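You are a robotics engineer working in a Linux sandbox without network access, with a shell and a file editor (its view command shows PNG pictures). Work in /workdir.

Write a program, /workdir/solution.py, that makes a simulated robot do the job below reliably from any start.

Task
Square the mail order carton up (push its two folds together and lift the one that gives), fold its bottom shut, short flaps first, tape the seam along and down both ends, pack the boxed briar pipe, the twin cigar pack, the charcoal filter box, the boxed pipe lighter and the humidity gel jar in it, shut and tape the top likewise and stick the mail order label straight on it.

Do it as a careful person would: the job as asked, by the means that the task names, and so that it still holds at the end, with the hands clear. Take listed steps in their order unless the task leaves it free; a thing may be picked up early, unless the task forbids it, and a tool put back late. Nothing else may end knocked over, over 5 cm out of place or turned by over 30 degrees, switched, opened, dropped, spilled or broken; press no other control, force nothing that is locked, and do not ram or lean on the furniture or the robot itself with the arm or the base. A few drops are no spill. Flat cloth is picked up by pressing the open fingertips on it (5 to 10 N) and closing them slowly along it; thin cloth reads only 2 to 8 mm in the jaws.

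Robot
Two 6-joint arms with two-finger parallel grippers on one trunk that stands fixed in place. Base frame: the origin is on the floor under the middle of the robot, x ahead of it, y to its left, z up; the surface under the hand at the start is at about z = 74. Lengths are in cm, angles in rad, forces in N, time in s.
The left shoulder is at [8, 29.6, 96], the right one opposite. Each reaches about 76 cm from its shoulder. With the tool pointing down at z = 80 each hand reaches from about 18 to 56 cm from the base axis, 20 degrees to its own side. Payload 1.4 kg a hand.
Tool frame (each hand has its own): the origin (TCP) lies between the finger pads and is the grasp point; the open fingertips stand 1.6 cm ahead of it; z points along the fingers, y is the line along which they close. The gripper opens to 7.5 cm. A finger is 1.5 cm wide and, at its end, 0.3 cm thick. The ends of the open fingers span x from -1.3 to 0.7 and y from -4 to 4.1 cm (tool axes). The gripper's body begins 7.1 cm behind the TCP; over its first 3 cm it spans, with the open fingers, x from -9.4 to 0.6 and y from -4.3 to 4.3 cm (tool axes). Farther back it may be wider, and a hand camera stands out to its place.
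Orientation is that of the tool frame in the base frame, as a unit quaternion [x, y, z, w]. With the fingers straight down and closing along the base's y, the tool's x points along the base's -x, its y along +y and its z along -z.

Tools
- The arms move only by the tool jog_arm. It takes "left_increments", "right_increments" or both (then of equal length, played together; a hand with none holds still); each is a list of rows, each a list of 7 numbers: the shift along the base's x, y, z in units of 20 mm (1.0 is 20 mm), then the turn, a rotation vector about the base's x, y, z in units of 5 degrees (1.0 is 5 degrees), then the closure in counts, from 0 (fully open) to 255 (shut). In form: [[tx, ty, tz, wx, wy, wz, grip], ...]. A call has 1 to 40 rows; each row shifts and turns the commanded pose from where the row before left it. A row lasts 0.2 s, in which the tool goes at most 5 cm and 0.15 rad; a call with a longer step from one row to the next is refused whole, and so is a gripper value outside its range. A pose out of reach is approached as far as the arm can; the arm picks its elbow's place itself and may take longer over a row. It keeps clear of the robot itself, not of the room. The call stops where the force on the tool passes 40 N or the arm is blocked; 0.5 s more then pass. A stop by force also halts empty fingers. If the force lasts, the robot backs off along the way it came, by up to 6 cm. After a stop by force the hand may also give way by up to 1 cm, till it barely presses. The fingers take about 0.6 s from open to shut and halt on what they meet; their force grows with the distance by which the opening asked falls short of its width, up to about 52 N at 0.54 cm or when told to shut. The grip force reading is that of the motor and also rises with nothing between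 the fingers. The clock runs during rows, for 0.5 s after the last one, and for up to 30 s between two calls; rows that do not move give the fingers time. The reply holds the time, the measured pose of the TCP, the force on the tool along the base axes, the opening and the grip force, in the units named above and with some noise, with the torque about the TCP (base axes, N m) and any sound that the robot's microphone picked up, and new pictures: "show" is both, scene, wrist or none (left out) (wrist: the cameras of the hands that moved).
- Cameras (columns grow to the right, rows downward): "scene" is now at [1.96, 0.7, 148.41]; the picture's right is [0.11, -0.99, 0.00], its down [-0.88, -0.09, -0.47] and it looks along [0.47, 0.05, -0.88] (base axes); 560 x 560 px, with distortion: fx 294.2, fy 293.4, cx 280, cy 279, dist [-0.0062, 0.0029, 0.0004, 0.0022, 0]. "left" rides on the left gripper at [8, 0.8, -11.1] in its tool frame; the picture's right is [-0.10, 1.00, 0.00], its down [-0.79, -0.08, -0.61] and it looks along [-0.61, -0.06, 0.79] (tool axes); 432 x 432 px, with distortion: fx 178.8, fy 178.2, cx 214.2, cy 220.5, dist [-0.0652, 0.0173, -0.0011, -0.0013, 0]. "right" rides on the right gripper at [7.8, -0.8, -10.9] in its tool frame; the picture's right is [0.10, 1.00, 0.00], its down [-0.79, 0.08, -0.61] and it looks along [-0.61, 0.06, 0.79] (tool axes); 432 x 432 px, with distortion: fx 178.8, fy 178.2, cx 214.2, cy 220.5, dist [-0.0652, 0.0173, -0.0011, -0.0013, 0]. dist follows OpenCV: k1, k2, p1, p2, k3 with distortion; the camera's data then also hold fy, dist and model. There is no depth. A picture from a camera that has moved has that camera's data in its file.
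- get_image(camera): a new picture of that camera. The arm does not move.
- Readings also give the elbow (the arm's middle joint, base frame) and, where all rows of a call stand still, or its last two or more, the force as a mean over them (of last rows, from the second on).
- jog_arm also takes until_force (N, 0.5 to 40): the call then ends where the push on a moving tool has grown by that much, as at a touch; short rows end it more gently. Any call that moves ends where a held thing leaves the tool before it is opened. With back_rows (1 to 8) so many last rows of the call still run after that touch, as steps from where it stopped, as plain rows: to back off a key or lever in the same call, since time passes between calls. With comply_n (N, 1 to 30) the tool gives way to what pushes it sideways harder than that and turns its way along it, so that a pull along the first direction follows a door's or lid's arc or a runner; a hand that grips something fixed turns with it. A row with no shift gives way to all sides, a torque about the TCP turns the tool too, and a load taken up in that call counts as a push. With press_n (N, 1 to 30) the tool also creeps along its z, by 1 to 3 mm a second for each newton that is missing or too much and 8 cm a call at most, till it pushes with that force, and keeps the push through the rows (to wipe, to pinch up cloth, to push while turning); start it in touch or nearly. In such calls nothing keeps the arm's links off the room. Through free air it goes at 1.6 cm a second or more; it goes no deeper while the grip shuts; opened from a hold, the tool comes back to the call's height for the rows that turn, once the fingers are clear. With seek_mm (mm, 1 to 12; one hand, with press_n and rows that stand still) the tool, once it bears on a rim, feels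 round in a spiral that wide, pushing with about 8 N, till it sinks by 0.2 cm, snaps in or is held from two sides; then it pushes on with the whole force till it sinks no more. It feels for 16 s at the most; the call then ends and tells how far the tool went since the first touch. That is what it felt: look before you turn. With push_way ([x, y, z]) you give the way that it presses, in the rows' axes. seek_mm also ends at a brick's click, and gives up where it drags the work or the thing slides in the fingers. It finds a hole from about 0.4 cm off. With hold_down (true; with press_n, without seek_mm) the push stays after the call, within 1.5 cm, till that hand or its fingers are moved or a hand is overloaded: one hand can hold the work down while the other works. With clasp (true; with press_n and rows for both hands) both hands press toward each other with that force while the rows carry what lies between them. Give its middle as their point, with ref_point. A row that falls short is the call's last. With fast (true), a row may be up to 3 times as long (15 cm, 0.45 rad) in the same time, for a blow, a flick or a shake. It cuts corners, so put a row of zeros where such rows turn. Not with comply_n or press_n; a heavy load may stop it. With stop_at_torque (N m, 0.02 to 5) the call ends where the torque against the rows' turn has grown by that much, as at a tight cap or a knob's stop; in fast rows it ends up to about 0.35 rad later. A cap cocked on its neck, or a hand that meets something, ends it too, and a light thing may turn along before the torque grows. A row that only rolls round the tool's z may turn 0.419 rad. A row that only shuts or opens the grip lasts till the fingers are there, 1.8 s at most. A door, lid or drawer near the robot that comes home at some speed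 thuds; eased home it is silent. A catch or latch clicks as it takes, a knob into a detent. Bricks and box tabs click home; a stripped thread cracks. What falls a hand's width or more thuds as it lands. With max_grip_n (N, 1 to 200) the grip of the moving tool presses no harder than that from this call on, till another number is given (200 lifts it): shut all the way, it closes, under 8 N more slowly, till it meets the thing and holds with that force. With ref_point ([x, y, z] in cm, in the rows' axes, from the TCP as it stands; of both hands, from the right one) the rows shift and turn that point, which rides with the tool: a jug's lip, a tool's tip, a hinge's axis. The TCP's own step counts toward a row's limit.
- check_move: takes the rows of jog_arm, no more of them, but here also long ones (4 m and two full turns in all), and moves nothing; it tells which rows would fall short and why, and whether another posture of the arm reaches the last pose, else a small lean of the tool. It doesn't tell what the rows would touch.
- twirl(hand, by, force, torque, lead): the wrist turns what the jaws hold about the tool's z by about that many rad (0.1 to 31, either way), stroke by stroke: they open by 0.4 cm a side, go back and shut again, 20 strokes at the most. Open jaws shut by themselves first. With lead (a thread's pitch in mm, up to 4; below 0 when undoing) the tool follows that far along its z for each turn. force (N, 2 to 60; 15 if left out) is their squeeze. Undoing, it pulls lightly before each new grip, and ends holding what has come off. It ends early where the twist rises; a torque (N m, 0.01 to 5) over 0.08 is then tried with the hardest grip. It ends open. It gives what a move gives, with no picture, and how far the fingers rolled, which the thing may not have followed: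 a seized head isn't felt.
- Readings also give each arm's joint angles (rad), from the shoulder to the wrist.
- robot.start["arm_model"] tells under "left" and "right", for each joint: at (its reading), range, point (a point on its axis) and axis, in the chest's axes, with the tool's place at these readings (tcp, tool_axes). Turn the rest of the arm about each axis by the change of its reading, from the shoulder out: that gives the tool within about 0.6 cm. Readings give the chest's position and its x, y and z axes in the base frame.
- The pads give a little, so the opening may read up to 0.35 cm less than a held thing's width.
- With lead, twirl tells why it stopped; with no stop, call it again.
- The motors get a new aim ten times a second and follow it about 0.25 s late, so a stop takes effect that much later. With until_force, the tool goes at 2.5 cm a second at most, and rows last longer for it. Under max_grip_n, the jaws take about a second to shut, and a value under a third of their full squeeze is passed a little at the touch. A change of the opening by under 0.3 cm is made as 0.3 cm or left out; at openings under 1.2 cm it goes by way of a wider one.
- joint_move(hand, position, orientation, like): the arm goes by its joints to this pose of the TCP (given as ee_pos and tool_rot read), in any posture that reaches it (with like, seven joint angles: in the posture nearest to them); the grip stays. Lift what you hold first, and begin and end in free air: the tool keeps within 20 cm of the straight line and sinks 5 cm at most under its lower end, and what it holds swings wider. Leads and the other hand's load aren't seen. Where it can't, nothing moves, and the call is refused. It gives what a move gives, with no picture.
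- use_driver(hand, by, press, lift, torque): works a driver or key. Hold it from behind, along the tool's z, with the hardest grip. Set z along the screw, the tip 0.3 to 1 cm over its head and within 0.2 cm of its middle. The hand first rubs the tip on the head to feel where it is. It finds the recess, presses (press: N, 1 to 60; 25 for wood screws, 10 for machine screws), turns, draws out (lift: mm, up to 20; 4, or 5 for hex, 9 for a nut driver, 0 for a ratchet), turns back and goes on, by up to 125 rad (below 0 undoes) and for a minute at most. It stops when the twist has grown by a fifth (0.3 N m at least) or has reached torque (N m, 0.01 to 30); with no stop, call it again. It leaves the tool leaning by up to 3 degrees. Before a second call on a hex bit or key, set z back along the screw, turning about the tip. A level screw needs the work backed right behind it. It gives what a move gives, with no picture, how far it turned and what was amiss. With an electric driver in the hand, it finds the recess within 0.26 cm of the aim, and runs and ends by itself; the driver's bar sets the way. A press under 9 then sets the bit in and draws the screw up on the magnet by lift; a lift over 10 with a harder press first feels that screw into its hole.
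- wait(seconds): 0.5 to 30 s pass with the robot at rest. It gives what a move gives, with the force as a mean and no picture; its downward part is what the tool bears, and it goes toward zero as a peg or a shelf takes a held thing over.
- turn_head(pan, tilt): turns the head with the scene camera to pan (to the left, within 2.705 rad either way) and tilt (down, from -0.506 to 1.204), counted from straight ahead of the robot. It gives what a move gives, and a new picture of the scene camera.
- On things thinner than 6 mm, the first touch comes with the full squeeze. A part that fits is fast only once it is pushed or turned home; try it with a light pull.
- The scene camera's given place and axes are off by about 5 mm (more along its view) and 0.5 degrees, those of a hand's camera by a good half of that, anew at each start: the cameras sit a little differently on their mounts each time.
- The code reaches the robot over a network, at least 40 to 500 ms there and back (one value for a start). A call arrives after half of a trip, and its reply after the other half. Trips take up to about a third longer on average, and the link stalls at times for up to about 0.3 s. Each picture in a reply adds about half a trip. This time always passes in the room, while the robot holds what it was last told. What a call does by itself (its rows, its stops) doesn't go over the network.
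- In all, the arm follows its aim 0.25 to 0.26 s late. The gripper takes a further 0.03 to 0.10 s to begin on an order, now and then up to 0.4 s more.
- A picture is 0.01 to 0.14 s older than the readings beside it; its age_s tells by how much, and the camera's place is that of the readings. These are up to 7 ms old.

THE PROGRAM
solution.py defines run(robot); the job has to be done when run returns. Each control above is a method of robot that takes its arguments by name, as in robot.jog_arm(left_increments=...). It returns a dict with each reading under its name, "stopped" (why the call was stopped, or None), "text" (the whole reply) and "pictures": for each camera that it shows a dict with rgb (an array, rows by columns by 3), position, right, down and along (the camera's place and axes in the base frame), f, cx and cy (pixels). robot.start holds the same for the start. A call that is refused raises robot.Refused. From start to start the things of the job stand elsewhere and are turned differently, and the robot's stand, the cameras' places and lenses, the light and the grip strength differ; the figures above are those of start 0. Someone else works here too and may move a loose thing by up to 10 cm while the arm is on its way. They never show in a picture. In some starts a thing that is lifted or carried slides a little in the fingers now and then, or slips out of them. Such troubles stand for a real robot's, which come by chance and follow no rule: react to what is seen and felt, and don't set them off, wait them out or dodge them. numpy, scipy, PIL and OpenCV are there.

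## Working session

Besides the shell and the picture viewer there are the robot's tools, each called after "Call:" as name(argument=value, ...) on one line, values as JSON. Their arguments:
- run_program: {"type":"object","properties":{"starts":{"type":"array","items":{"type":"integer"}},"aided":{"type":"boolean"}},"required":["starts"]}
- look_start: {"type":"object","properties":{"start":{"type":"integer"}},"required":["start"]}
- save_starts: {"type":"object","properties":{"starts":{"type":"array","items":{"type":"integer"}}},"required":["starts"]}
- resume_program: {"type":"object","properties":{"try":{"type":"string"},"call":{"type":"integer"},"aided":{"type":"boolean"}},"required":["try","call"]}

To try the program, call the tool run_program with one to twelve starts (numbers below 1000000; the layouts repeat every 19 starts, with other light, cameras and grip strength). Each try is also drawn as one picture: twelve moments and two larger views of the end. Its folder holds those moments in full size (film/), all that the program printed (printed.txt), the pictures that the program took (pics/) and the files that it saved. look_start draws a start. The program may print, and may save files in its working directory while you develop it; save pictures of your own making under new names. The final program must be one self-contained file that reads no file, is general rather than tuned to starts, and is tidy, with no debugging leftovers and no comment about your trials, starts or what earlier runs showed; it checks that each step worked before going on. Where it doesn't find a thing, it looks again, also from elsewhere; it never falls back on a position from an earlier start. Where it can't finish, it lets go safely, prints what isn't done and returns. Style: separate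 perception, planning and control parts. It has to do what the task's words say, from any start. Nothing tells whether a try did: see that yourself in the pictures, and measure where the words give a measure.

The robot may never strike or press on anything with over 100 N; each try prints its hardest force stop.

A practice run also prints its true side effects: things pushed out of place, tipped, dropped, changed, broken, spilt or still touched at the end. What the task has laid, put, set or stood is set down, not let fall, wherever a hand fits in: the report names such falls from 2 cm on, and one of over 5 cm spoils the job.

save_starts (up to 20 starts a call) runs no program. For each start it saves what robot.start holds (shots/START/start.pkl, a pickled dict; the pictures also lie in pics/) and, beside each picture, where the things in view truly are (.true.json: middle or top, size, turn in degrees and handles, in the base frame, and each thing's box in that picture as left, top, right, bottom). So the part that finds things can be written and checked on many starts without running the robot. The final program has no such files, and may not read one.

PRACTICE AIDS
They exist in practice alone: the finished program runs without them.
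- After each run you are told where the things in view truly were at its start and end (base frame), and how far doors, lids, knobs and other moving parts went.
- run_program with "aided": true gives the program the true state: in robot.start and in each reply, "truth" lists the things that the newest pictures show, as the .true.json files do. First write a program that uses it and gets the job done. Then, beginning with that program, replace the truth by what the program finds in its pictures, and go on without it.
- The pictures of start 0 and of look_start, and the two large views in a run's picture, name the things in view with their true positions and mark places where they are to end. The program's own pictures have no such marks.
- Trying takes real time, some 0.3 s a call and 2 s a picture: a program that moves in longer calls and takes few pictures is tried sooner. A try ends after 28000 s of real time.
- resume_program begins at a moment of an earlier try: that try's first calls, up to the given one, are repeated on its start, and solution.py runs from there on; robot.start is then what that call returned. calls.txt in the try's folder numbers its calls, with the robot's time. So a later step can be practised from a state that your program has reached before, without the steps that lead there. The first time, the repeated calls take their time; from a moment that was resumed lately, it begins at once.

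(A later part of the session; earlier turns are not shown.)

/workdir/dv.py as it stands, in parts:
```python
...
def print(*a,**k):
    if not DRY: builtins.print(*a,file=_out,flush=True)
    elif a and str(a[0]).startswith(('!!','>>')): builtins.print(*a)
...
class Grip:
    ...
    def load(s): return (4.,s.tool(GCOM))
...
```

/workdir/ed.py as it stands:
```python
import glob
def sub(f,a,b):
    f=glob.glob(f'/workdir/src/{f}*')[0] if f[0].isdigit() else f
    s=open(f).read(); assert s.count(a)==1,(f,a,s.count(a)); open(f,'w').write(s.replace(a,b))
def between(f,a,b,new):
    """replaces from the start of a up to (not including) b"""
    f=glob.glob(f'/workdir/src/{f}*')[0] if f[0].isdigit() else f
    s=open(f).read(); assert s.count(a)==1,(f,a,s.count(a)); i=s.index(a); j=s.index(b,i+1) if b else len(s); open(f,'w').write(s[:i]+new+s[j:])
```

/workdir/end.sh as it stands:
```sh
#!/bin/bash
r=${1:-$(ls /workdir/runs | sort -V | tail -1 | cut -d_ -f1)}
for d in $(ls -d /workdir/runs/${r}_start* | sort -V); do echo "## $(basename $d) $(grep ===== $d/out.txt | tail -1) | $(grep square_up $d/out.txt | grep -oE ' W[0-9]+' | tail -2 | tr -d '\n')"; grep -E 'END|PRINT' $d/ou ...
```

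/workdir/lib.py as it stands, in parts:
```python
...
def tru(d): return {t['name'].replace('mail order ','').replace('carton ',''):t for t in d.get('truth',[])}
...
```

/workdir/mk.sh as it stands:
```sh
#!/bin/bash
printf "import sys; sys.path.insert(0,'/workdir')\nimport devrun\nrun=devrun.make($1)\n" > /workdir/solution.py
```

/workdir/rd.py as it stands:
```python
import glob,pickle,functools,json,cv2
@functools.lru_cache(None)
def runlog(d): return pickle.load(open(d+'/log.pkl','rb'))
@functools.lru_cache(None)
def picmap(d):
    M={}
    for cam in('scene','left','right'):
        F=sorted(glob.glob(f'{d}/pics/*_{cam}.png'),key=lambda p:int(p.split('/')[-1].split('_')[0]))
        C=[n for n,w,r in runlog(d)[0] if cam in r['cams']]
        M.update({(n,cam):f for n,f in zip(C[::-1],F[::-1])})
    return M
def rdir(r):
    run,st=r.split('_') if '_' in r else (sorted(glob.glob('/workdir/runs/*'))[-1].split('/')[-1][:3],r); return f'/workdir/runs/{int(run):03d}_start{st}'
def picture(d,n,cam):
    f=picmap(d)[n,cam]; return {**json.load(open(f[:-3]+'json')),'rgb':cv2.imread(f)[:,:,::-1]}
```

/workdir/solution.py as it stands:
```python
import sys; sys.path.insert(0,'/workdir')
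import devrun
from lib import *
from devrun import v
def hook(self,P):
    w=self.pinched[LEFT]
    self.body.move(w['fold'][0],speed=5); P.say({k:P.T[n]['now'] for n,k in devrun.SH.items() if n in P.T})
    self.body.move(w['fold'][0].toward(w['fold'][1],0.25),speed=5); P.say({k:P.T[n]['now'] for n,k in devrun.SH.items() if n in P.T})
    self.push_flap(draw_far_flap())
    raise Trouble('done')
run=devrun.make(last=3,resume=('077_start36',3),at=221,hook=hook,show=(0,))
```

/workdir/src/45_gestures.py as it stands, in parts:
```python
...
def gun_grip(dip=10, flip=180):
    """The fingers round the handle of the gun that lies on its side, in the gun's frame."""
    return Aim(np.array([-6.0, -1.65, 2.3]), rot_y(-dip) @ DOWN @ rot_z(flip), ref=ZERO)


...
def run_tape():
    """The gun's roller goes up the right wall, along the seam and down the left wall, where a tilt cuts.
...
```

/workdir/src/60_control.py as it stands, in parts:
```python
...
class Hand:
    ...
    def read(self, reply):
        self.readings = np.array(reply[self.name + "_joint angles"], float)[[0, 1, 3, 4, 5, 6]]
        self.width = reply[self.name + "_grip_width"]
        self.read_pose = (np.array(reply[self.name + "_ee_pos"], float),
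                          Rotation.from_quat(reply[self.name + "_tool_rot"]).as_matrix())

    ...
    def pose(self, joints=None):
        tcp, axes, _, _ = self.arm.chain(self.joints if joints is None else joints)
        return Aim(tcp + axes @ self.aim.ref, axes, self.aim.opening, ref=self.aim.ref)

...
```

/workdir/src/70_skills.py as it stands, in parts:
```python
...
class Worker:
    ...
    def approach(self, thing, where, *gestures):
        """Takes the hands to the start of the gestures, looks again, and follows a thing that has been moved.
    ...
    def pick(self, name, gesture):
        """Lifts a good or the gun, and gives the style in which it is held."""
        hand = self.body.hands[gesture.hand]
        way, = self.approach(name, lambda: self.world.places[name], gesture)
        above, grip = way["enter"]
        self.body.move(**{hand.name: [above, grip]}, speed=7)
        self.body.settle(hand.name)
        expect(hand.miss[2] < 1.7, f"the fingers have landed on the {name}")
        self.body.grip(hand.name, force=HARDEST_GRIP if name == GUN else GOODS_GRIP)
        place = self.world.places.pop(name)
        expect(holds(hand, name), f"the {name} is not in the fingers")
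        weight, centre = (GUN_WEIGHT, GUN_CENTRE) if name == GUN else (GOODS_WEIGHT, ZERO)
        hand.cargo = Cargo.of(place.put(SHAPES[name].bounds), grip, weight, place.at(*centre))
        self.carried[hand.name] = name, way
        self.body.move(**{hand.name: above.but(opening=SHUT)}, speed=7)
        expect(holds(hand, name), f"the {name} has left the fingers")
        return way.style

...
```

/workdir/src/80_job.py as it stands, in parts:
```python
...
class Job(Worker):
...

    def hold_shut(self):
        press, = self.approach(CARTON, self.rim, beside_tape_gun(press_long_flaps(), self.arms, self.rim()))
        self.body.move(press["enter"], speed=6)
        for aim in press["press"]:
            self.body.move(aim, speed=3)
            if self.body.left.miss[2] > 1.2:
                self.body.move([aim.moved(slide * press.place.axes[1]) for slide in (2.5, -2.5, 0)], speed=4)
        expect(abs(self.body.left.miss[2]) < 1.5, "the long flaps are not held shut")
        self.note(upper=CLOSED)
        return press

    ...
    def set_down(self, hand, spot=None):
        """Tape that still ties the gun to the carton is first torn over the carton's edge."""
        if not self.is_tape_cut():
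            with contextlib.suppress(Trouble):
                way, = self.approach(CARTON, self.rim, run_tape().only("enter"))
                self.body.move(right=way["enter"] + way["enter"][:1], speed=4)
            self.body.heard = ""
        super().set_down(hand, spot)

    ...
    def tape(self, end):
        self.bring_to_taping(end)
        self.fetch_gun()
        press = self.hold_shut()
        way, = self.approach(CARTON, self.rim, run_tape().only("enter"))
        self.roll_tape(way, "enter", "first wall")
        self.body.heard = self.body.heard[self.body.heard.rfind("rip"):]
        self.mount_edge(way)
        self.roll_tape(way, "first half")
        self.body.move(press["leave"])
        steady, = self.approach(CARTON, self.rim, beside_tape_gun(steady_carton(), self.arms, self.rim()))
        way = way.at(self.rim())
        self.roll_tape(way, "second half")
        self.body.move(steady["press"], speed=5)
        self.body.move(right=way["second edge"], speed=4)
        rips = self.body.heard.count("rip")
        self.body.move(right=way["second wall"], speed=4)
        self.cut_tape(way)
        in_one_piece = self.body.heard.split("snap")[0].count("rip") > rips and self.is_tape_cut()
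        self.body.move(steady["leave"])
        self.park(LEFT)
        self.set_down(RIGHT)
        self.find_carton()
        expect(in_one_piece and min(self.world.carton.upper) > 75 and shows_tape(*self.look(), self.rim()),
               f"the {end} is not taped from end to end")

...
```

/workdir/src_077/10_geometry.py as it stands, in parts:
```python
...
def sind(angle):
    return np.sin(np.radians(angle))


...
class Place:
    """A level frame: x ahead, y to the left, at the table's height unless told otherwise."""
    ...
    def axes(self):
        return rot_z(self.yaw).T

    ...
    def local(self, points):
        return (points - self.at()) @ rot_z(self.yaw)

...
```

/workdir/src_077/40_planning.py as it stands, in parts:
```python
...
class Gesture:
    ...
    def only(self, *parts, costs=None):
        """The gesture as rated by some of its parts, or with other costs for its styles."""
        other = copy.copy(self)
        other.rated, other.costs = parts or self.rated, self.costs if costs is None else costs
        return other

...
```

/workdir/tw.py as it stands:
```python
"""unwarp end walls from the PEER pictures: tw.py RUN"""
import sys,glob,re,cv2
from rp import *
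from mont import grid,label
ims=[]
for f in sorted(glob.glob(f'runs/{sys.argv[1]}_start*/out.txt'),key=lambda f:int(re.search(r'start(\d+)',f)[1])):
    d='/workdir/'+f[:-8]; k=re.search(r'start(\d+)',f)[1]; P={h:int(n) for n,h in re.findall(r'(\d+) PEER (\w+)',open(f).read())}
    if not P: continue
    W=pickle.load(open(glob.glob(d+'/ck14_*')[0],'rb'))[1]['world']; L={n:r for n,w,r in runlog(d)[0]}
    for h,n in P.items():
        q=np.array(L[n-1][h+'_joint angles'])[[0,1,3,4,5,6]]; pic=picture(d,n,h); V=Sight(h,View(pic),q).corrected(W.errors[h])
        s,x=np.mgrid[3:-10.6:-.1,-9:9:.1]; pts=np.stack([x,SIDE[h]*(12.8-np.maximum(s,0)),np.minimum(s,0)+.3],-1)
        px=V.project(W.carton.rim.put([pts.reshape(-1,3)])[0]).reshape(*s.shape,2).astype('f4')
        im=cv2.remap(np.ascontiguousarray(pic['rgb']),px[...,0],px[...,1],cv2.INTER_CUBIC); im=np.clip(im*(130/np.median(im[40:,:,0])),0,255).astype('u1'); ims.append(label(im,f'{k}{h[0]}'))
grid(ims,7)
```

```bash
cd /workdir && export OMP_NUM_THREADS=1 && cat > e.py <<'E'
from ed import *
sub('70',"Cargo.of(place.put(SHAPES[name].bounds), grip, weight","Cargo.of(place.put(SHAPES[name].bounds), hand.pose(), weight")
sub('80','''    def hold_shut(self):''','''    def seam(self):
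        """The rim's frame, shifted by as much as the gun's head lies beside its usual place in the hand."""
        grip, head = gun_grip(), self.body.right.cargo.boxes[-1].mean(0)
        return self.rim().sub((grip.tcp + grip.axes @ head - ROLLER)[2])

    def hold_shut(self):''')
sub('80','''        way, = self.approach(CARTON, self.rim, run_tape().only("enter"))
        self.roll_tape''','''        way, = self.approach(CARTON, self.seam, run_tape().only("enter"))
        self.roll_tape''')
sub('80',"way = way.at(self.rim())","way = way.at(self.seam())")
E
python3 e.py; cat > t.py <<'E'
import sys,glob,re
from rd import *
from lib import *
for d in sorted(glob.glob(f'/workdir/runs/077_start*')):
    try: L=runlog(d)[0]; H=pickle.load(open(glob.glob(d+'/ck4_*')[0],'rb'))[2][RIGHT]
    except Exception: continue
    S={int(m[1]):Place(*map(float,m[2].split(','))) for m in re.finditer(r'(\d+) +SEE 1 \((.*?)\)',open(d+'/out.txt').read())}
    G=gun_grip(); o=[]
    for n,w,r in L:
        T=tru(r); C=S.get(n) or (C if n>min(S,default=1e9) else None); g=T.get('red tape gun')
        if w.startswith('fetch_gun') and w.endswith('pick156'):
            H.read(r); P=H.pose(); e=(P.tcp+P.axes@((ROLLER-G.tcp)@G.axes))[2]-76.9
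        if w.startswith('mount_edge') and g: o.append('%.1f>%.1f'%(e,C.local(np.array(g['centre']))[0]+14*sind(g['tilt']-90)))
    print(d[-2:],*o,'%.1f'%e)
E
python3 t.py;  python3 tdry.py '[15,2]' 1.2 | cut -d' ' -f1,2,11-; python3 tw.py 077
```

```text
21 -0.6>-0.1 -0.1>-0.4 -0.1
22 -0.2>-0.1 -0.2>0.0 -0.2
23 -0.2>1.0 -0.1>0.8 -0.4>0.3 -0.3>-1.1 -0.3
27 -0.6>-0.6 -0.6
29 -0.3>-0.3 -0.4>-0.4 -0.4
31 -0.2>-0.6 -0.2>-0.5 -0.2
32 -0.1>0.1 -0.2>1.0 -0.3>-0.2 -0.3
34 -0.1>-0.2 0.7
35 -0.0>-0.3 -0.1>-0.4 -0.1
37 -0.3>-0.2 -0.1>-0.2 -0.1
15 44s fL cL lL pL move_open205r=1.9 push_flap190l=1.5 tR pack377l=1.5 pack377l=2.4 lL [38, 30, 0]
2 49s gL cL fL pL move_open205r=1.9 push_flap190l=1.6 tR hold_shut282l=1.6 pack377l=1.2 [38, 30, 0] tR
(272, 1260, 3)
```

View /workdir/v/a.png

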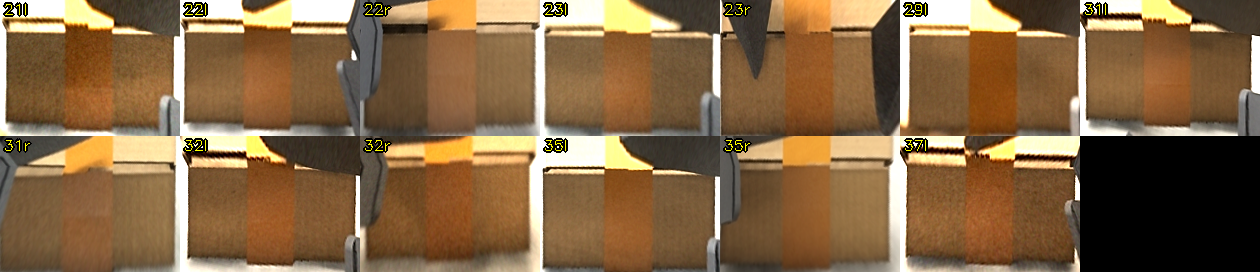

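```bash
cd /workdir && ./mk.sh "last=14,show=()" && rm -rf src_086 && cp -r src src_086
```

```text
(no output)
```

Call:
run_program(starts=[23,25,27,34,36,39,40,43,45,47,48,52], aided=true)

```text
start 23: the program ran to its end; ended at 1176 s after 532 calls; force stops 0; side effects: none; picture: runs/086_start23/film.png
truly, at the start (base frame, cm): mail order carton middle [36.9, -7.0, 74.2], turned -103.0 degrees; boxed briar pipe middle [62.3, 22.0, 75.9], turned -152.0 degrees; mail order carton inside top [32.6, -6.0, 82.8], turned -103.0 degrees; twin cigar pack middle [48.9, 15.9, 75.3], turned -107.0 degrees; charcoal filter box middle [63.4, 7.5, 75.7], turned -89.0 degrees; boxed pipe lighter middle [50.1, 30.6, 75.4], turned 0.0 degrees; humidity gel jar middle [39.5, 21.4, 75.9], turned 48.0 degrees; mail order label middle [45.2, -46.4, 81.5], turned -103.0 degrees; mail order carton back bottom flap middle [23.9, -21.4, 75.2], turned to 0.0 degrees (shut 90.0, open 0.0); mail order carton back wall middle [33.1, -23.6, 75.2], turned to 178.0 degrees (shut 90.0, open 0.0); mail order carton front bottom flap middle [27.8, -4.9, 74.2], turned to 0.0 degrees (shut 90.0, open 0.0); mail order carton left bottom flap middle [29.1, -1.1, 74.9], turned to 0.0 degrees (shut 90.0, open 0.0); mail order carton left wall middle [37.8, -3.1, 74.9], turned to 2.0 degrees (shut 90.0, open 0.0); mail order carton back top flap middle [42.2, -25.7, 75.2], turned to 0.0 degrees (shut 90.0, open 0.0); mail order carton front top flap middle [46.1, -9.1, 74.2], turned to 0.0 degrees (shut 90.0, open 0.0); mail order carton left top flap middle [46.6, -5.1, 74.9], turned to 0.0 degrees (shut 90.0, open 0.0)
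truly, at the end (base frame, cm): mail order carton middle [48.8, -8.4, 79.2], turned -44.0 degrees; mail order label middle [45.3, -11.9, 84.6], turned -134.0 degrees; red tape gun middle [27.3, -56.6, 76.9], turned -1.0 degrees; label feeder middle [47.8, -47.0, 77.7], turned -103.0 degrees
truly, parts that move: mail order carton back bottom flap turns from 90 (shut) to 0 (open) degrees: 0 at the start, -7 to 90.3 on the way, 90 at the end; mail order carton back wall turns from 90 (shut) to 0 (open) degrees: 178 at the start, 69.4 to 178 on the way, 91.1 at the end; mail order carton front bottom flap turns from 90 (shut) to 0 (open) degrees: 0 at the start, 0 to 90.3 on the way, 90 at the end; mail order carton left bottom flap turns from 90 (shut) to 0 (open) degrees: 0 at the start, 0 to 137 on the way, 89.7 at the end; mail order carton left wall turns from 90 (shut) to 0 (open) degrees: 2 at the start, 2 to 110.6 on the way, 88.9 at the end; mail order carton back top flap turns from 90 (shut) to 0 (open) degrees: 0 at the start, -1.1 to 90.3 on the way, 90.2 at the end; mail order carton front top flap turns from 90 (shut) to 0 (open) degrees: 0 at the start, -3 to 90.3 on the way, 90.2 at the end; mail order carton left top flap turns from 90 (shut) to 0 (open) degrees: 0 at the start, -1.4 to 114.6 on the way, 90 at the end

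start 25: the program ran to its end; ended at 1457 s after 656 calls; force stops 0; side effects: none; picture: runs/086_start25/film.png
truly, at the start (base frame, cm): mail order carton middle [47.5, -6.1, 74.2], turned -66.0 degrees; boxed briar pipe middle [71.6, 19.8, 75.9], turned 85.0 degrees; mail order carton inside top [43.4, -7.9, 82.8], turned -66.0 degrees; twin cigar pack middle [68.7, -0.6, 75.3], turned 82.0 degrees; charcoal filter box middle [52.1, 18.3, 75.7], turned -137.0 degrees; boxed pipe lighter middle [41.7, 35.7, 75.4], turned 104.0 degrees; humidity gel jar middle [51.3, 30.2, 75.9], turned -9.0 degrees; mail order label middle [66.1, -38.1, 81.5], turned -120.0 degrees; mail order carton right bottom flap middle [47.6, -28.9, 74.5], turned to -0.0 degrees (shut 90.0, open 0.0); mail order carton back bottom flap middle [45.7, -25.4, 75.2], turned to 0.0 degrees (shut 90.0, open 0.0); red tape gun middle [54.0, -56.3, 76.9], turned -16.0 degrees
truly, at the end (base frame, cm): mail order carton middle [52.8, -0.1, 79.2], turned -30.0 degrees; mail order label middle [50.3, -4.9, 84.5], turned -120.0 degrees
truly, parts that move: mail order carton right bottom flap turns from 90 (shut) to 0 (open) degrees: -0 at the start, -0 to 151.3 on the way, 89.7 at the end; mail order carton back bottom flap turns from 90 (shut) to 0 (open) degrees: 0 at the start, -6.5 to 90.3 on the way, 90 at the end; mail order carton back wall turns from 90 (shut) to 0 (open) degrees: 178 at the start, 69.3 to 178 on the way, 90.8 at the end; mail order carton front bottom flap turns from 90 (shut) to 0 (open) degrees: 0 at the start, 0 to 90.3 on the way, 90 at the end; mail order carton left bottom flap turns from 90 (shut) to 0 (open) degrees: 0 at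 the start, 0 to 132.7 on the way, 89.7 at the end; mail order carton back top flap turns from 90 (shut) to 0 (open) degrees: 0 at the start, -3.7 to 90.3 on the way, 90.2 at the end; mail order carton left wall turns from 90 (shut) to 0 (open) degrees: 2 at the start, 2 to 110.7 on the way, 89.2 at the end; mail order carton left top flap turns from 90 (shut) to 0 (open) degrees: 0 at the start, -1.5 to 113 on the way, 89.9 at the end

start 27: the program ran to its end; ended at 1242 s after 558 calls; force stops 0; side effects: none; picture: runs/086_start27/film.png
truly, at the start (base frame, cm): boxed briar pipe middle [67.5, 20.6, 75.9], turned 70.0 degrees; mail order carton inside top [37.9, 0.8, 82.8], turned -102.0 degrees; twin cigar pack middle [57.3, 33.3, 75.3], turned -64.0 degrees; charcoal filter box middle [67.0, -2.5, 75.7], turned -136.0 degrees; boxed pipe lighter middle [43.1, 29.0, 75.4], turned -3.0 degrees; humidity gel jar middle [42.1, 19.1, 75.9], turned 162.0 degrees; mail order label middle [60.5, -36.8, 81.5], turned -101.0 degrees; mail order carton left bottom flap middle [34.3, 5.6, 74.9], turned to 0.0 degrees (shut 90.0, open 0.0); mail order carton left wall middle [43.1, 3.8, 74.9], turned to 2.0 degrees (shut 90.0, open 0.0); mail order carton front bottom flap middle [33.1, 1.8, 74.2], turned to 0.0 degrees (shut 90.0, open 0.0); mail order carton left top flap middle [51.9, 1.9, 74.9], turned to 0.0 degrees (shut 90.0, open 0.0); red tape gun middle [50.4, -54.5, 76.9], turned -3.0 degrees; mail order carton front top flap middle [51.5, -2.1, 74.2], turned to 0.0 degrees (shut 90.0, open 0.0); mail order carton right bottom flap middle [29.1, -18.8, 74.5], turned to -0.0 degrees (shut 90.0, open 0.0); mail order carton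 right wall middle [37.9, -20.7, 74.5], turned to 2.0 degrees (shut 90.0, open 0.0); mail order carton back bottom flap middle [29.5, -14.8, 75.2], turned to 0.0 degrees (shut 90.0, open 0.0)
truly, at the end (base frame, cm): mail order carton middle [51.6, -2.2, 79.2], turned -28.0 degrees; mail order label middle [48.8, -6.4, 84.5], turned -119.0 degrees
truly, parts that move: mail order carton left bottom flap turns from 90 (shut) to 0 (open) degrees: 0 at the start, 0 to 136.7 on the way, 89.7 at the end; mail order carton left wall turns from 90 (shut) to 0 (open) degrees: 2 at the start, 2 to 111.2 on the way, 89.1 at the end; mail order carton front bottom flap turns from 90 (shut) to 0 (open) degrees: 0 at the start, 0 to 90.3 on the way, 90 at the end; mail order carton left top flap turns from 90 (shut) to 0 (open) degrees: 0 at the start, -0.9 to 116.9 on the way, 90 at the end; mail order carton front top flap turns from 90 (shut) to 0 (open) degrees: 0 at the start, -3.4 to 90.3 on the way, 90.2 at the end; mail order carton right bottom flap turns from 90 (shut) to 0 (open) degrees: -0 at the start, -0.1 to 152 on the way, 89.7 at the end; mail order carton right wall turns from 90 (shut) to 0 (open) degrees: 2 at the start, 2 to 111.2 on the way, 89.1 at the end; mail order carton back bottom flap turns from 90 (shut) to 0 (open) degrees: 0 at the start, -3.8 to 90.2 on the way, 90 at the end

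start 34: the program ran to its end; ended at 1184 s after 531 calls; force stops 0; side effects: none; picture: runs/086_start34/film.png
truly, at the start (base frame, cm): mail order carton middle [44.0, -17.1, 74.2], turned -97.0 degrees; boxed briar pipe middle [65.8, 3.0, 75.9], turned 126.0 degrees; mail order carton inside top [39.6, -16.6, 82.8], turned -97.0 degrees; twin cigar pack middle [42.6, 4.9, 75.3], turned 126.0 degrees; charcoal filter box middle [47.6, 18.2, 75.7], turned -102.0 degrees; boxed pipe lighter middle [51.9, 27.2, 75.4], turned 63.0 degrees; humidity gel jar middle [62.7, 22.4, 75.9], turned 127.0 degrees; mail order label middle [68.0, -50.2, 81.5], turned -114.0 degrees; mail order carton front bottom flap middle [34.7, -16.0, 74.2], turned to 0.0 degrees (shut 90.0, open 0.0); mail order carton left bottom flap middle [35.5, -12.1, 74.9], turned to 0.0 degrees (shut 90.0, open 0.0); mail order carton back bottom flap middle [32.6, -32.8, 75.2], turned to 0.0 degrees (shut 90.0, open 0.0); mail order carton left wall middle [44.5, -13.2, 74.9], turned to 2.0 degrees (shut 90.0, open 0.0); mail order carton back wall middle [41.9, -34.0, 75.2], turned to 178.0 degrees (shut 90.0, open 0.0); mail order carton front top flap middle [53.3, -18.3, 74.2], turned to 0.0 degrees (shut 90.0, open 0.0); mail order carton left top flap middle [53.4, -14.3, 74.9], turned to 0.0 degrees (shut 90.0, open 0.0); mail order carton back top flap middle [51.2, -35.2, 75.2], turned to 0.0 degrees (shut 90.0, open 0.0)
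truly, at the end (base frame, cm): mail order carton middle [51.3, -0.1, 79.2], turned -28.0 degrees; mail order label middle [48.6, -4.3, 84.6], turned -118.0 degrees
truly, parts that move: mail order carton front bottom flap turns from 90 (shut) to 0 (open) degrees: 0 at the start, -0.1 to 90.3 on the way, 90 at the end; mail order carton left bottom flap turns from 90 (shut) to 0 (open) degrees: 0 at the start, 0 to 134.5 on the way, 89.7 at the end; mail order carton back bottom flap turns from 90 (shut) to 0 (open) degrees: 0 at the start, -3 to 90.1 on the way, 90 at the end; mail order carton left wall turns from 90 (shut) to 0 (open) degrees: 2 at the start, 2 to 110.6 on the way, 88.5 at the end; mail order carton back wall turns from 90 (shut) to 0 (open) degrees: 178 at the start, 69.4 to 178 on the way, 91.5 at the end; mail order carton front top flap turns from 90 (shut) to 0 (open) degrees: 0 at the start, -2.7 to 90.3 on the way, 90.3 at the end; mail order carton left top flap turns from 90 (shut) to 0 (open) degrees: 0 at the start, -1.5 to 110.9 on the way, 90 at the end; mail order carton back top flap turns from 90 (shut) to 0 (open) degrees: 0 at the start, -1.7 to 90.3 on the way, 90.2 at the end

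start 36: the program ran to its end; ended at 1857 s after 708 calls; force stops 0; side effects: none; picture: runs/086_start36/film.png
truly, at the start (base frame, cm): boxed briar pipe middle [43.2, -30.4, 75.9], turned -130.0 degrees; mail order carton inside top [21.7, -16.9, 82.8], turned -122.0 degrees; twin cigar pack middle [50.5, -4.4, 75.3], turned -139.0 degrees; charcoal filter box middle [42.5, 3.3, 75.7], turned 90.0 degrees; boxed pipe lighter middle [31.0, 13.5, 75.4], turned -137.0 degrees; humidity gel jar middle [41.9, 16.0, 75.9], turned 11.0 degrees; mail order label middle [20.4, -59.2, 81.5], turned -122.0 degrees; mail order carton back top flap middle [24.3, -38.6, 75.2], turned to 0.0 degrees (shut 90.0, open 0.0); mail order carton front top flap middle [33.4, -24.2, 74.2], turned to 0.0 degrees (shut 90.0, open 0.0); mail order carton left top flap middle [35.2, -20.6, 74.9], turned to 0.0 degrees (shut 90.0, open 0.0); mail order carton back wall middle [16.4, -33.6, 75.2], turned to 178.0 degrees (shut 90.0, open 0.0); mail order carton left wall middle [27.6, -15.8, 74.9], turned to 2.0 degrees (shut 90.0, open 0.0); mail order carton back bottom flap middle [8.5, -28.6, 75.2], turned to 0.0 degrees (shut 90.0, open 0.0); mail order carton front bottom flap middle [17.5, -14.2, 74.2], turned to 0.0 degrees (shut 90.0, open 0.0); mail order carton left bottom flap middle [20.0, -11.0, 74.9], turned to 0.0 degrees (shut 90.0, open 0.0); carton leaflet middle [57.0, -42.1, 87.3], turned -122.0 degrees
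truly, at the end (base frame, cm): mail order carton middle [44.6, -0.6, 79.2], turned -3.0 degrees; mail order label middle [44.0, -6.1, 84.6], turned -94.0 degrees; label feeder middle [22.6, -60.6, 77.7], turned -122.0 degrees; red tape gun middle [1.8, -65.5, 76.9], turned -25.0 degrees
truly, parts that move: mail order carton back top flap turns from 90 (shut) to 0 (open) degrees: 0 at the start, -0.1 to 90.3 on the way, 90.2 at the end; mail order carton front top flap turns from 90 (shut) to 0 (open) degrees: 0 at the start, -2.9 to 90.2 on the way, 90.2 at the end; mail order carton left top flap turns from 90 (shut) to 0 (open) degrees: 0 at the start, -1.3 to 119.5 on the way, 89.9 at the end; mail order carton back wall turns from 90 (shut) to 0 (open) degrees: 178 at the start, 65.8 to 178 on the way, 91.6 at the end; mail order carton left wall turns from 90 (shut) to 0 (open) degrees: 2 at the start, 2 to 114.2 on the way, 88.4 at the end; mail order carton back bottom flap turns from 90 (shut) to 0 (open) degrees: 0 at the start, -6.5 to 90 on the way, 90 at the end; mail order carton front bottom flap turns from 90 (shut) to 0 (open) degrees: 0 at the start, -0.1 to 90.3 on the way, 90 at the end; mail order carton left bottom flap turns from 90 (shut) to 0 (open) degrees: 0 at the start, 0 to 133.9 on the way, 89.7 at the end

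start 39: the program ran to its end; ended at 1124 s after 497 calls; force stops 0; side effects: none; picture: runs/086_start39/film.png
truly, at the start (base frame, cm): mail order carton middle [35.7, -12.4, 74.2], turned -98.0 degrees; boxed briar pipe middle [61.5, 14.1, 75.9], turned -130.0 degrees; mail order carton inside top [31.3, -11.8, 82.8], turned -98.0 degrees; twin cigar pack middle [44.8, 16.9, 75.3], turned 67.0 degrees; charcoal filter box middle [33.7, 3.7, 75.7], turned -7.0 degrees; boxed pipe lighter middle [34.4, 25.0, 75.4], turned -48.0 degrees; humidity gel jar middle [25.3, 9.3, 75.9], turned -55.0 degrees; mail order label middle [47.4, -50.9, 81.5], turned -98.0 degrees; mail order carton front bottom flap middle [26.4, -11.1, 74.2], turned to 0.0 degrees (shut 90.0, open 0.0); mail order carton left bottom flap middle [27.4, -7.2, 74.9], turned to 0.0 degrees (shut 90.0, open 0.0); mail order carton left wall middle [36.3, -8.4, 74.9], turned to 2.0 degrees (shut 90.0, open 0.0); mail order carton back bottom flap middle [24.0, -27.9, 75.2], turned to 0.0 degrees (shut 90.0, open 0.0); mail order carton back wall middle [33.3, -29.2, 75.2], turned to 178.0 degrees (shut 90.0, open 0.0); mail order carton front top flap middle [45.0, -13.7, 74.2], turned to 0.0 degrees (shut 90.0, open 0.0); mail order carton left top flap middle [45.2, -9.7, 74.9], turned to 0.0 degrees (shut 90.0, open 0.0); mail order carton back top flap middle [42.6, -30.6, 75.2], turned to 0.0 degrees (shut 90.0, open 0.0)
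truly, at the end (base frame, cm): mail order carton middle [49.0, -8.1, 79.2], turned -44.0 degrees; mail order label middle [45.4, -11.7, 84.6], turned -132.0 degrees; red tape gun middle [30.5, -62.5, 76.9], turned 6.0 degrees; label feeder middle [49.9, -51.3, 77.7], turned -98.0 degrees
truly, parts that move: mail order carton front bottom flap turns from 90 (shut) to 0 (open) degrees: 0 at the start, -0.1 to 90.3 on the way, 90 at the end; mail order carton left bottom flap turns from 90 (shut) to 0 (open) degrees: 0 at the start, 0 to 140.3 on the way, 89.7 at the end; mail order carton left wall turns from 90 (shut) to 0 (open) degrees: 2 at the start, 2 to 110.4 on the way, 88.4 at the end; mail order carton back bottom flap turns from 90 (shut) to 0 (open) degrees: 0 at the start, -5.2 to 90 on the way, 90 at the end; mail order carton back wall turns from 90 (shut) to 0 (open) degrees: 178 at the start, 69.6 to 178 on the way, 91.6 at the end; mail order carton front top flap turns from 90 (shut) to 0 (open) degrees: 0 at the start, -2.5 to 90.1 on the way, 90.1 at the end; mail order carton left top flap turns from 90 (shut) to 0 (open) degrees: 0 at the start, -1.4 to 120.2 on the way, 89.9 at the end; mail order carton back top flap turns from 90 (shut) to 0 (open) degrees: 0 at the start, -0.2 to 90.3 on the way, 90.1 at the end

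start 40: the program ran to its end; ended at 1183 s after 543 calls; force stops 0; side effects: none; picture: runs/086_start40/film.png
truly, at the start (base frame, cm): mail order carton middle [47.9, -8.3, 74.2], turned -83.0 degrees; boxed briar pipe middle [69.9, 3.8, 75.9], turned -16.0 degrees; mail order carton inside top [43.5, -8.9, 82.8], turned -83.0 degrees; twin cigar pack middle [54.0, 27.5, 75.3], turned -89.0 degrees; charcoal filter box middle [52.2, 12.1, 75.7], turned -156.0 degrees; boxed pipe lighter middle [38.0, 33.1, 75.4], turned -171.0 degrees; humidity gel jar middle [42.4, 9.7, 75.9], turned 122.0 degrees; mail order label middle [70.1, -32.8, 81.5], turned -85.0 degrees; mail order carton front bottom flap middle [38.6, -9.5, 74.2], turned to 0.0 degrees (shut 90.0, open 0.0); mail order carton left bottom flap middle [38.5, -5.5, 74.9], turned to 0.0 degrees (shut 90.0, open 0.0); mail order carton back bottom flap middle [40.8, -26.4, 75.2], turned to 0.0 degrees (shut 90.0, open 0.0); mail order carton left wall middle [47.4, -4.3, 74.9], turned to 2.0 degrees (shut 90.0, open 0.0); mail order carton back wall middle [50.1, -25.1, 75.2], turned to 178.0 degrees (shut 90.0, open 0.0); mail order carton left top flap middle [56.3, -3.2, 74.9], turned to 0.0 degrees (shut 90.0, open 0.0); mail order carton front top flap middle [57.2, -7.1, 74.2], turned to 0.0 degrees (shut 90.0, open 0.0); mail order carton back top flap middle [59.4, -23.9, 75.2], turned to 0.0 degrees (shut 90.0, open 0.0)
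truly, at the end (base frame, cm): mail order carton middle [54.1, -1.9, 79.2], turned -28.0 degrees; mail order label middle [51.4, -6.2, 84.6], turned -119.0 degrees
truly, parts that move: mail order carton front bottom flap turns from 90 (shut) to 0 (open) degrees: 0 at the start, -0.3 to 90.3 on the way, 90 at the end; mail order carton left bottom flap turns from 90 (shut) to 0 (open) degrees: 0 at the start, 0 to 136.7 on the way, 89.7 at the end; mail order carton back bottom flap turns from 90 (shut) to 0 (open) degrees: 0 at the start, -6.3 to 90.3 on the way, 90 at the end; mail order carton left wall turns from 90 (shut) to 0 (open) degrees: 2 at the start, 2 to 111.8 on the way, 88.6 at the end; mail order carton back wall turns from 90 (shut) to 0 (open) degrees: 178 at the start, 68.2 to 178 on the way, 91.4 at the end; mail order carton left top flap turns from 90 (shut) to 0 (open) degrees: 0 at the start, -1.3 to 113.5 on the way, 89.9 at the end; mail order carton front top flap turns from 90 (shut) to 0 (open) degrees: 0 at the start, -3.7 to 90.2 on the way, 90.2 at the end; mail order carton back top flap turns from 90 (shut) to 0 (open) degrees: 0 at the start, -1.8 to 90.3 on the way, 90.2 at the end

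start 43: the program ran to its end; ended at 1108 s after 510 calls; force stops 0; side effects: none; picture: runs/086_start43/film.png
truly, at the start (base frame, cm): mail order carton middle [45.3, -7.8, 74.2], turned -57.0 degrees; boxed briar pipe middle [66.0, 13.5, 75.9], turned 26.0 degrees; mail order carton inside top [41.6, -10.2, 82.8], turned -57.0 degrees; twin cigar pack middle [51.7, 20.7, 75.3], turned -76.0 degrees; charcoal filter box middle [44.1, 13.9, 75.7], turned -75.0 degrees; boxed pipe lighter middle [60.3, 28.6, 75.4], turned -11.0 degrees; humidity gel jar middle [33.8, 15.0, 75.9], turned 126.0 degrees; mail order label middle [74.2, -41.8, 81.5], turned -95.0 degrees; mail order carton left bottom flap middle [35.6, -9.4, 74.9], turned to 0.0 degrees (shut 90.0, open 0.0); mail order carton front bottom flap middle [37.5, -12.9, 74.2], turned to 0.0 degrees (shut 90.0, open 0.0); mail order carton left wall middle [43.1, -4.4, 74.9], turned to 2.0 degrees (shut 90.0, open 0.0); mail order carton back bottom flap middle [46.8, -27.1, 75.2], turned to 0.0 degrees (shut 90.0, open 0.0); mail order carton left top flap middle [50.6, 0.5, 74.9], turned to 0.0 degrees (shut 90.0, open 0.0); mail order carton back wall middle [54.7, -22.0, 75.2], turned to 178.0 degrees (shut 90.0, open 0.0); mail order carton front top flap middle [53.2, -2.6, 74.2], turned to 0.0 degrees (shut 90.0, open 0.0); mail order carton back top flap middle [62.5, -16.8, 75.2], turned to 0.0 degrees (shut 90.0, open 0.0)
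truly, at the end (base frame, cm): mail order carton middle [51.4, -0.7, 79.2], turned -29.0 degrees; mail order label middle [48.2, -5.0, 84.6], turned -119.0 degrees
truly, parts that move: mail order carton left bottom flap turns from 90 (shut) to 0 (open) degrees: 0 at the start, 0 to 132 on the way, 89.7 at the end; mail order carton front bottom flap turns from 90 (shut) to 0 (open) degrees: 0 at the start, -6 to 90.3 on the way, 90 at the end; mail order carton left wall turns from 90 (shut) to 0 (open) degrees: 2 at the start, 2 to 110 on the way, 88.8 at the end; mail order carton back bottom flap turns from 90 (shut) to 0 (open) degrees: 0 at the start, -6.5 to 90.3 on the way, 90 at the end; mail order carton left top flap turns from 90 (shut) to 0 (open) degrees: 0 at the start, -2.7 to 112.4 on the way, 90 at the end; mail order carton back wall turns from 90 (shut) to 0 (open) degrees: 178 at the start, 70 to 178 on the way, 91.2 at the end; mail order carton front top flap turns from 90 (shut) to 0 (open) degrees: 0 at the start, -2.8 to 90.3 on the way, 90.2 at the end; mail order carton back top flap turns from 90 (shut) to 0 (open) degrees: 0 at the start, -2.4 to 90.3 on the way, 90.2 at the end

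start 45: the program ran to its end; ended at 1280 s after 543 calls; force stops 0; side effects: none; picture: runs/086_start45/film.png
truly, at the start (base frame, cm): mail order carton middle [43.3, -2.9, 74.2], turned -72.0 degrees; boxed briar pipe middle [60.4, 32.0, 75.9], turned 88.0 degrees; mail order carton inside top [39.0, -4.2, 82.8], turned -72.0 degrees; twin cigar pack middle [49.2, 29.6, 75.3], turned -72.0 degrees; charcoal filter box middle [37.8, 15.9, 75.7], turned -33.0 degrees; boxed pipe lighter middle [60.4, 17.6, 75.4], turned 57.0 degrees; humidity gel jar middle [37.4, 25.6, 75.9], turned 74.0 degrees; mail order label middle [68.3, -33.8, 81.5], turned -103.0 degrees; mail order carton left bottom flap middle [33.5, -1.8, 74.9], turned to 0.0 degrees (shut 90.0, open 0.0); mail order carton left wall middle [42.1, 1.0, 74.9], turned to 2.0 degrees (shut 90.0, open 0.0); mail order carton front bottom flap middle [34.4, -5.7, 74.2], turned to 0.0 degrees (shut 90.0, open 0.0); mail order carton left top flap middle [50.7, 3.7, 74.9], turned to 0.0 degrees (shut 90.0, open 0.0); mail order carton back bottom flap middle [39.5, -21.9, 75.2], turned to 0.0 degrees (shut 90.0, open 0.0); mail order carton front top flap middle [52.3, 0.0, 74.2], turned to 0.0 degrees (shut 90.0, open 0.0); mail order carton back wall middle [48.4, -19.1, 75.2], turned to 178.0 degrees (shut 90.0, open 0.0); mail order carton back top flap middle [57.4, -16.2, 75.2], turned to 0.0 degrees (shut 90.0, open 0.0)
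truly, at the end (base frame, cm): mail order carton middle [51.6, 0.7, 79.2], turned -27.0 degrees; mail order label middle [49.2, -4.1, 84.5], turned -118.0 degrees
truly, parts that move: mail order carton left bottom flap turns from 90 (shut) to 0 (open) degrees: 0 at the start, 0 to 141.7 on the way, 89.7 at the end; mail order carton left wall turns from 90 (shut) to 0 (open) degrees: 2 at the start, 2 to 111.1 on the way, 88.8 at the end; mail order carton front bottom flap turns from 90 (shut) to 0 (open) degrees: 0 at the start, 0 to 90.3 on the way, 90 at the end; mail order carton left top flap turns from 90 (shut) to 0 (open) degrees: 0 at the start, -1.2 to 118.3 on the way, 89.9 at the end; mail order carton back bottom flap turns from 90 (shut) to 0 (open) degrees: 0 at the start, -6.2 to 90.3 on the way, 90 at the end; mail order carton front top flap turns from 90 (shut) to 0 (open) degrees: 0 at the start, -4 to 90.2 on the way, 90.2 at the end; mail order carton back wall turns from 90 (shut) to 0 (open) degrees: 178 at the start, 68.9 to 178 on the way, 91.2 at the end; mail order carton back top flap turns from 90 (shut) to 0 (open) degrees: 0 at the start, 0 to 90.3 on the way, 90.2 at the end

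start 47: the program ran to its end; ended at 1053 s after 474 calls; force stops 0; side effects: none; picture: runs/086_start47/film.png
truly, at the start (base frame, cm): mail order carton middle [37.0, 3.4, 74.2], turned -98.0 degrees; boxed briar pipe middle [58.5, 10.3, 75.9], turned -84.0 degrees; mail order carton inside top [32.6, 4.0, 82.8], turned -98.0 degrees; twin cigar pack middle [38.0, 39.1, 75.3], turned -84.0 degrees; charcoal filter box middle [46.7, 32.5, 75.7], turned 101.0 degrees; boxed pipe lighter middle [58.4, 27.5, 75.4], turned 21.0 degrees; humidity gel jar middle [27.9, 29.9, 75.9], turned -30.0 degrees; mail order label middle [48.9, -35.1, 81.5], turned -98.0 degrees; mail order carton back bottom flap middle [25.4, -12.1, 75.2], turned to 0.0 degrees (shut 90.0, open 0.0); mail order carton back wall middle [34.7, -13.4, 75.2], turned to 178.0 degrees (shut 90.0, open 0.0); mail order carton front bottom flap middle [27.7, 4.7, 74.2], turned to 0.0 degrees (shut 90.0, open 0.0); mail order carton left bottom flap middle [28.7, 8.6, 74.9], turned to 0.0 degrees (shut 90.0, open 0.0); mail order carton left wall middle [37.6, 7.4, 74.9], turned to 2.0 degrees (shut 90.0, open 0.0); mail order carton back top flap middle [44.0, -14.7, 75.2], turned to 0.0 degrees (shut 90.0, open 0.0); mail order carton front top flap middle [46.3, 2.1, 74.2], turned to 0.0 degrees (shut 90.0, open 0.0); mail order carton left top flap middle [46.5, 6.2, 74.9], turned to 0.0 degrees (shut 90.0, open 0.0)
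truly, at the end (base frame, cm): mail order carton middle [50.8, -4.6, 79.2], turned -42.0 degrees; mail order label middle [47.1, -8.3, 84.5], turned -132.0 degrees; red tape gun middle [32.3, -47.1, 76.9], turned 15.0 degrees
truly, parts that move: mail order carton back bottom flap turns from 90 (shut) to 0 (open) degrees: 0 at the start, -6.1 to 90.3 on the way, 90 at the end; mail order carton back wall turns from 90 (shut) to 0 (open) degrees: 178 at the start, 69.8 to 178 on the way, 91.6 at the end; mail order carton front bottom flap turns from 90 (shut) to 0 (open) degrees: 0 at the start, -0.7 to 90.3 on the way, 90 at the end; mail order carton left bottom flap turns from 90 (shut) to 0 (open) degrees: 0 at the start, 0 to 130.9 on the way, 89.7 at the end; mail order carton left wall turns from 90 (shut) to 0 (open) degrees: 2 at the start, 2 to 110.2 on the way, 88.4 at the end; mail order carton back top flap turns from 90 (shut) to 0 (open) degrees: 0 at the start, -1.1 to 90.3 on the way, 90.2 at the end; mail order carton front top flap turns from 90 (shut) to 0 (open) degrees: 0 at the start, -2.5 to 90.3 on the way, 90.2 at the end; mail order carton left top flap turns from 90 (shut) to 0 (open) degrees: 0 at the start, -1.3 to 120.1 on the way, 89.9 at the end

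start 48: the program ran to its end; ended at 1535 s after 596 calls; force stops 0; side effects: none; picture: runs/086_start48/film.png
truly, at the start (base frame, cm): mail order carton middle [40.7, -4.7, 74.2], turned -95.0 degrees; boxed briar pipe middle [62.9, -18.9, 75.9], turned -102.0 degrees; mail order carton inside top [36.2, -4.3, 82.8], turned -95.0 degrees; twin cigar pack middle [66.2, 7.6, 75.3], turned 164.0 degrees; charcoal filter box middle [57.0, 22.9, 75.7], turned 102.0 degrees; boxed pipe lighter middle [67.3, -3.5, 75.4], turned -131.0 degrees; humidity gel jar middle [65.0, 21.0, 75.9], turned -21.0 degrees; mail order label middle [63.2, -53.0, 81.5], turned -111.0 degrees; mail order carton back wall middle [39.2, -21.6, 75.2], turned to 178.0 degrees (shut 90.0, open 0.0); mail order carton back bottom flap middle [29.8, -20.8, 75.2], turned to 0.0 degrees (shut 90.0, open 0.0); mail order carton back top flap middle [48.5, -22.5, 75.2], turned to 0.0 degrees (shut 90.0, open 0.0); mail order carton front bottom flap middle [31.3, -3.9, 74.2], turned to 0.0 degrees (shut 90.0, open 0.0); mail order carton left wall middle [41.0, -0.7, 74.9], turned to 2.0 degrees (shut 90.0, open 0.0); mail order carton front top flap middle [50.0, -5.5, 74.2], turned to 0.0 degrees (shut 90.0, open 0.0); mail order carton left bottom flap middle [32.1, 0.1, 74.9], turned to 0.0 degrees (shut 90.0, open 0.0); mail order carton left top flap middle [50.0, -1.5, 74.9], turned to 0.0 degrees (shut 90.0, open 0.0)
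truly, at the end (base frame, cm): mail order carton middle [51.6, -2.4, 79.2], turned -32.0 degrees; mail order label middle [48.4, -6.6, 84.6], turned -123.0 degrees; red tape gun middle [40.4, -54.8, 76.9], turned -2.0 degrees
truly, parts that move: mail order carton back wall turns from 90 (shut) to 0 (open) degrees: 178 at the start, 70 to 178 on the way, 91.4 at the end; mail order carton back bottom flap turns from 90 (shut) to 0 (open) degrees: 0 at the start, -4.7 to 90 on the way, 90 at the end; mail order carton back top flap turns from 90 (shut) to 0 (open) degrees: 0 at the start, 0 to 90.3 on the way, 90.1 at the end; mail order carton front bottom flap turns from 90 (shut) to 0 (open) degrees: 0 at the start, 0 to 90.3 on the way, 90 at the end; mail order carton left wall turns from 90 (shut) to 0 (open) degrees: 2 at the start, 2 to 110 on the way, 88.6 at the end; mail order carton front top flap turns from 90 (shut) to 0 (open) degrees: 0 at the start, -2.9 to 90.2 on the way, 90.2 at the end; mail order carton left bottom flap turns from 90 (shut) to 0 (open) degrees: 0 at the start, 0 to 131.2 on the way, 89.7 at the end; mail order carton left top flap turns from 90 (shut) to 0 (open) degrees: 0 at the start, -1.3 to 118.6 on the way, 89.9 at the end

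start 52: the program ran to its end; ended at 1107 s after 484 calls; force stops 0; side effects: none; picture: runs/086_start52/film.png
truly, at the start (base frame, cm): mail order carton middle [47.5, 1.9, 74.2], turned -93.0 degrees; boxed briar pipe middle [68.4, 19.7, 75.9], turned -28.0 degrees; mail order carton inside top [43.1, 2.2, 82.8], turned -93.0 degrees; twin cigar pack middle [59.0, 34.2, 75.3], turned 73.0 degrees; charcoal filter box middle [49.0, 43.2, 75.7], turned -147.0 degrees; boxed pipe lighter middle [45.7, 21.8, 75.4], turned -101.0 degrees; humidity gel jar middle [34.9, 23.8, 75.9], turned 72.0 degrees; mail order label middle [62.4, -35.5, 81.5], turned -93.0 degrees; mail order carton back bottom flap middle [37.2, -14.5, 75.2], turned to 0.0 degrees (shut 90.0, open 0.0); mail order carton front bottom flap middle [38.2, 2.5, 74.2], turned to 0.0 degrees (shut 90.0, open 0.0); mail order carton back wall middle [46.6, -15.0, 75.2], turned to 178.0 degrees (shut 90.0, open 0.0); mail order carton left bottom flap middle [38.8, 6.5, 74.9], turned to 0.0 degrees (shut 90.0, open 0.0); mail order carton left wall middle [47.8, 5.9, 74.9], turned to 2.0 degrees (shut 90.0, open 0.0); mail order carton back top flap middle [55.9, -15.6, 75.2], turned to 0.0 degrees (shut 90.0, open 0.0); mail order carton front top flap middle [56.9, 1.4, 74.2], turned to 0.0 degrees (shut 90.0, open 0.0); mail order carton left top flap middle [56.7, 5.4, 74.9], turned to 0.0 degrees (shut 90.0, open 0.0)
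truly, at the end (base frame, cm): mail order carton middle [51.6, 1.2, 79.2], turned -25.0 degrees; mail order label middle [49.1, -3.6, 84.6], turned -116.0 degrees; red tape gun middle [46.4, -48.6, 76.9], turned 7.0 degrees
truly, parts that move: mail order carton back bottom flap turns from 90 (shut) to 0 (open) degrees: 0 at the start, -4.6 to 90.3 on the way, 90 at the end; mail order carton front bottom flap turns from 90 (shut) to 0 (open) degrees: 0 at the start, -0.4 to 90.3 on the way, 90 at the end; mail order carton back wall turns from 90 (shut) to 0 (open) degrees: 178 at the start, 70 to 178 on the way, 91.4 at the end; mail order carton left bottom flap turns from 90 (shut) to 0 (open) degrees: 0 at the start, 0 to 133.8 on the way, 89.7 at the end; mail order carton left wall turns from 90 (shut) to 0 (open) degrees: 2 at the start, 2 to 110 on the way, 88.6 at the end; mail order carton back top flap turns from 90 (shut) to 0 (open) degrees: 0 at the start, -1.6 to 90.3 on the way, 90.2 at the end; mail order carton front top flap turns from 90 (shut) to 0 (open) degrees: 0 at the start, -4.2 to 90.3 on the way, 90.3 at the end; mail order carton left top flap turns from 90 (shut) to 0 (open) degrees: 0 at the start, -1.3 to 116.1 on the way, 90 at the end
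```

```bash
cd /workdir && ./end.sh | cut -c1-200
```

```text
## 086_start23 525 ===== 14 put the tape gun back |  W111 W45
318 PRINT Trouble: stopped in row 4 (left hand): the held thing left the tool; the commanded pose is now the measured one.
526 END ok
## 086_start25 637 ===== 14 put the tape gun back |  W111 W45
176 PRINT Trouble: a flap did not fold.
300 PRINT Trouble: the bottom is not taped from end to end.
345 PRINT Trouble: the bottom is not taped from end to end.
653 END ok
## 086_start27 539 ===== 14 put the tape gun back |  W111 W46
81 PRINT Trouble: the filter box is not in the fingers.
555 END ok
## 086_start34 527 ===== 14 put the tape gun back |  W111 W45
135 PRINT Trouble: the left hand cannot get at the carton.
528 END ok
## 086_start36 651 ===== 14 put the tape gun back |  W114 W49
283 PRINT Trouble: the bottom is not taped from end to end.
312 PRINT Trouble: the tape does not stick.
695 PRINT Trouble: the tape gun is not where it was seen.
705 END ok
## 086_start39 490 ===== 14 put the tape gun back |  W110 W45
491 END ok
## 086_start40 524 ===== 14 put the tape gun back |  W112 W46
18 PRINT Trouble: the cameras could not be calibrated.
118 PRINT Trouble: the flat carton is not in its place.
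540 END ok
## 086_start43 491 ===== 14 put the tape gun back |  W110 W44
507 END ok
## 086_start45 524 ===== 14 put the tape gun back |  W111 W46
308 PRINT Trouble: stopped in row 4 (left hand): the held thing left the tool; the commanded pose is now the measured one.
540 END ok
## 086_start47 467 ===== 14 put the tape gun back |  W110 W45
468 END ok
## 086_start48 574 ===== 14 put the tape gun back |  W110 W45
590 END ok
## 086_start52 465 ===== 14 put the tape gun back |  W110 W44
306 PRINT Trouble: stopped in row 4 (left hand): the held thing left the tool; the commanded pose is now the measured one.
481 END ok
```

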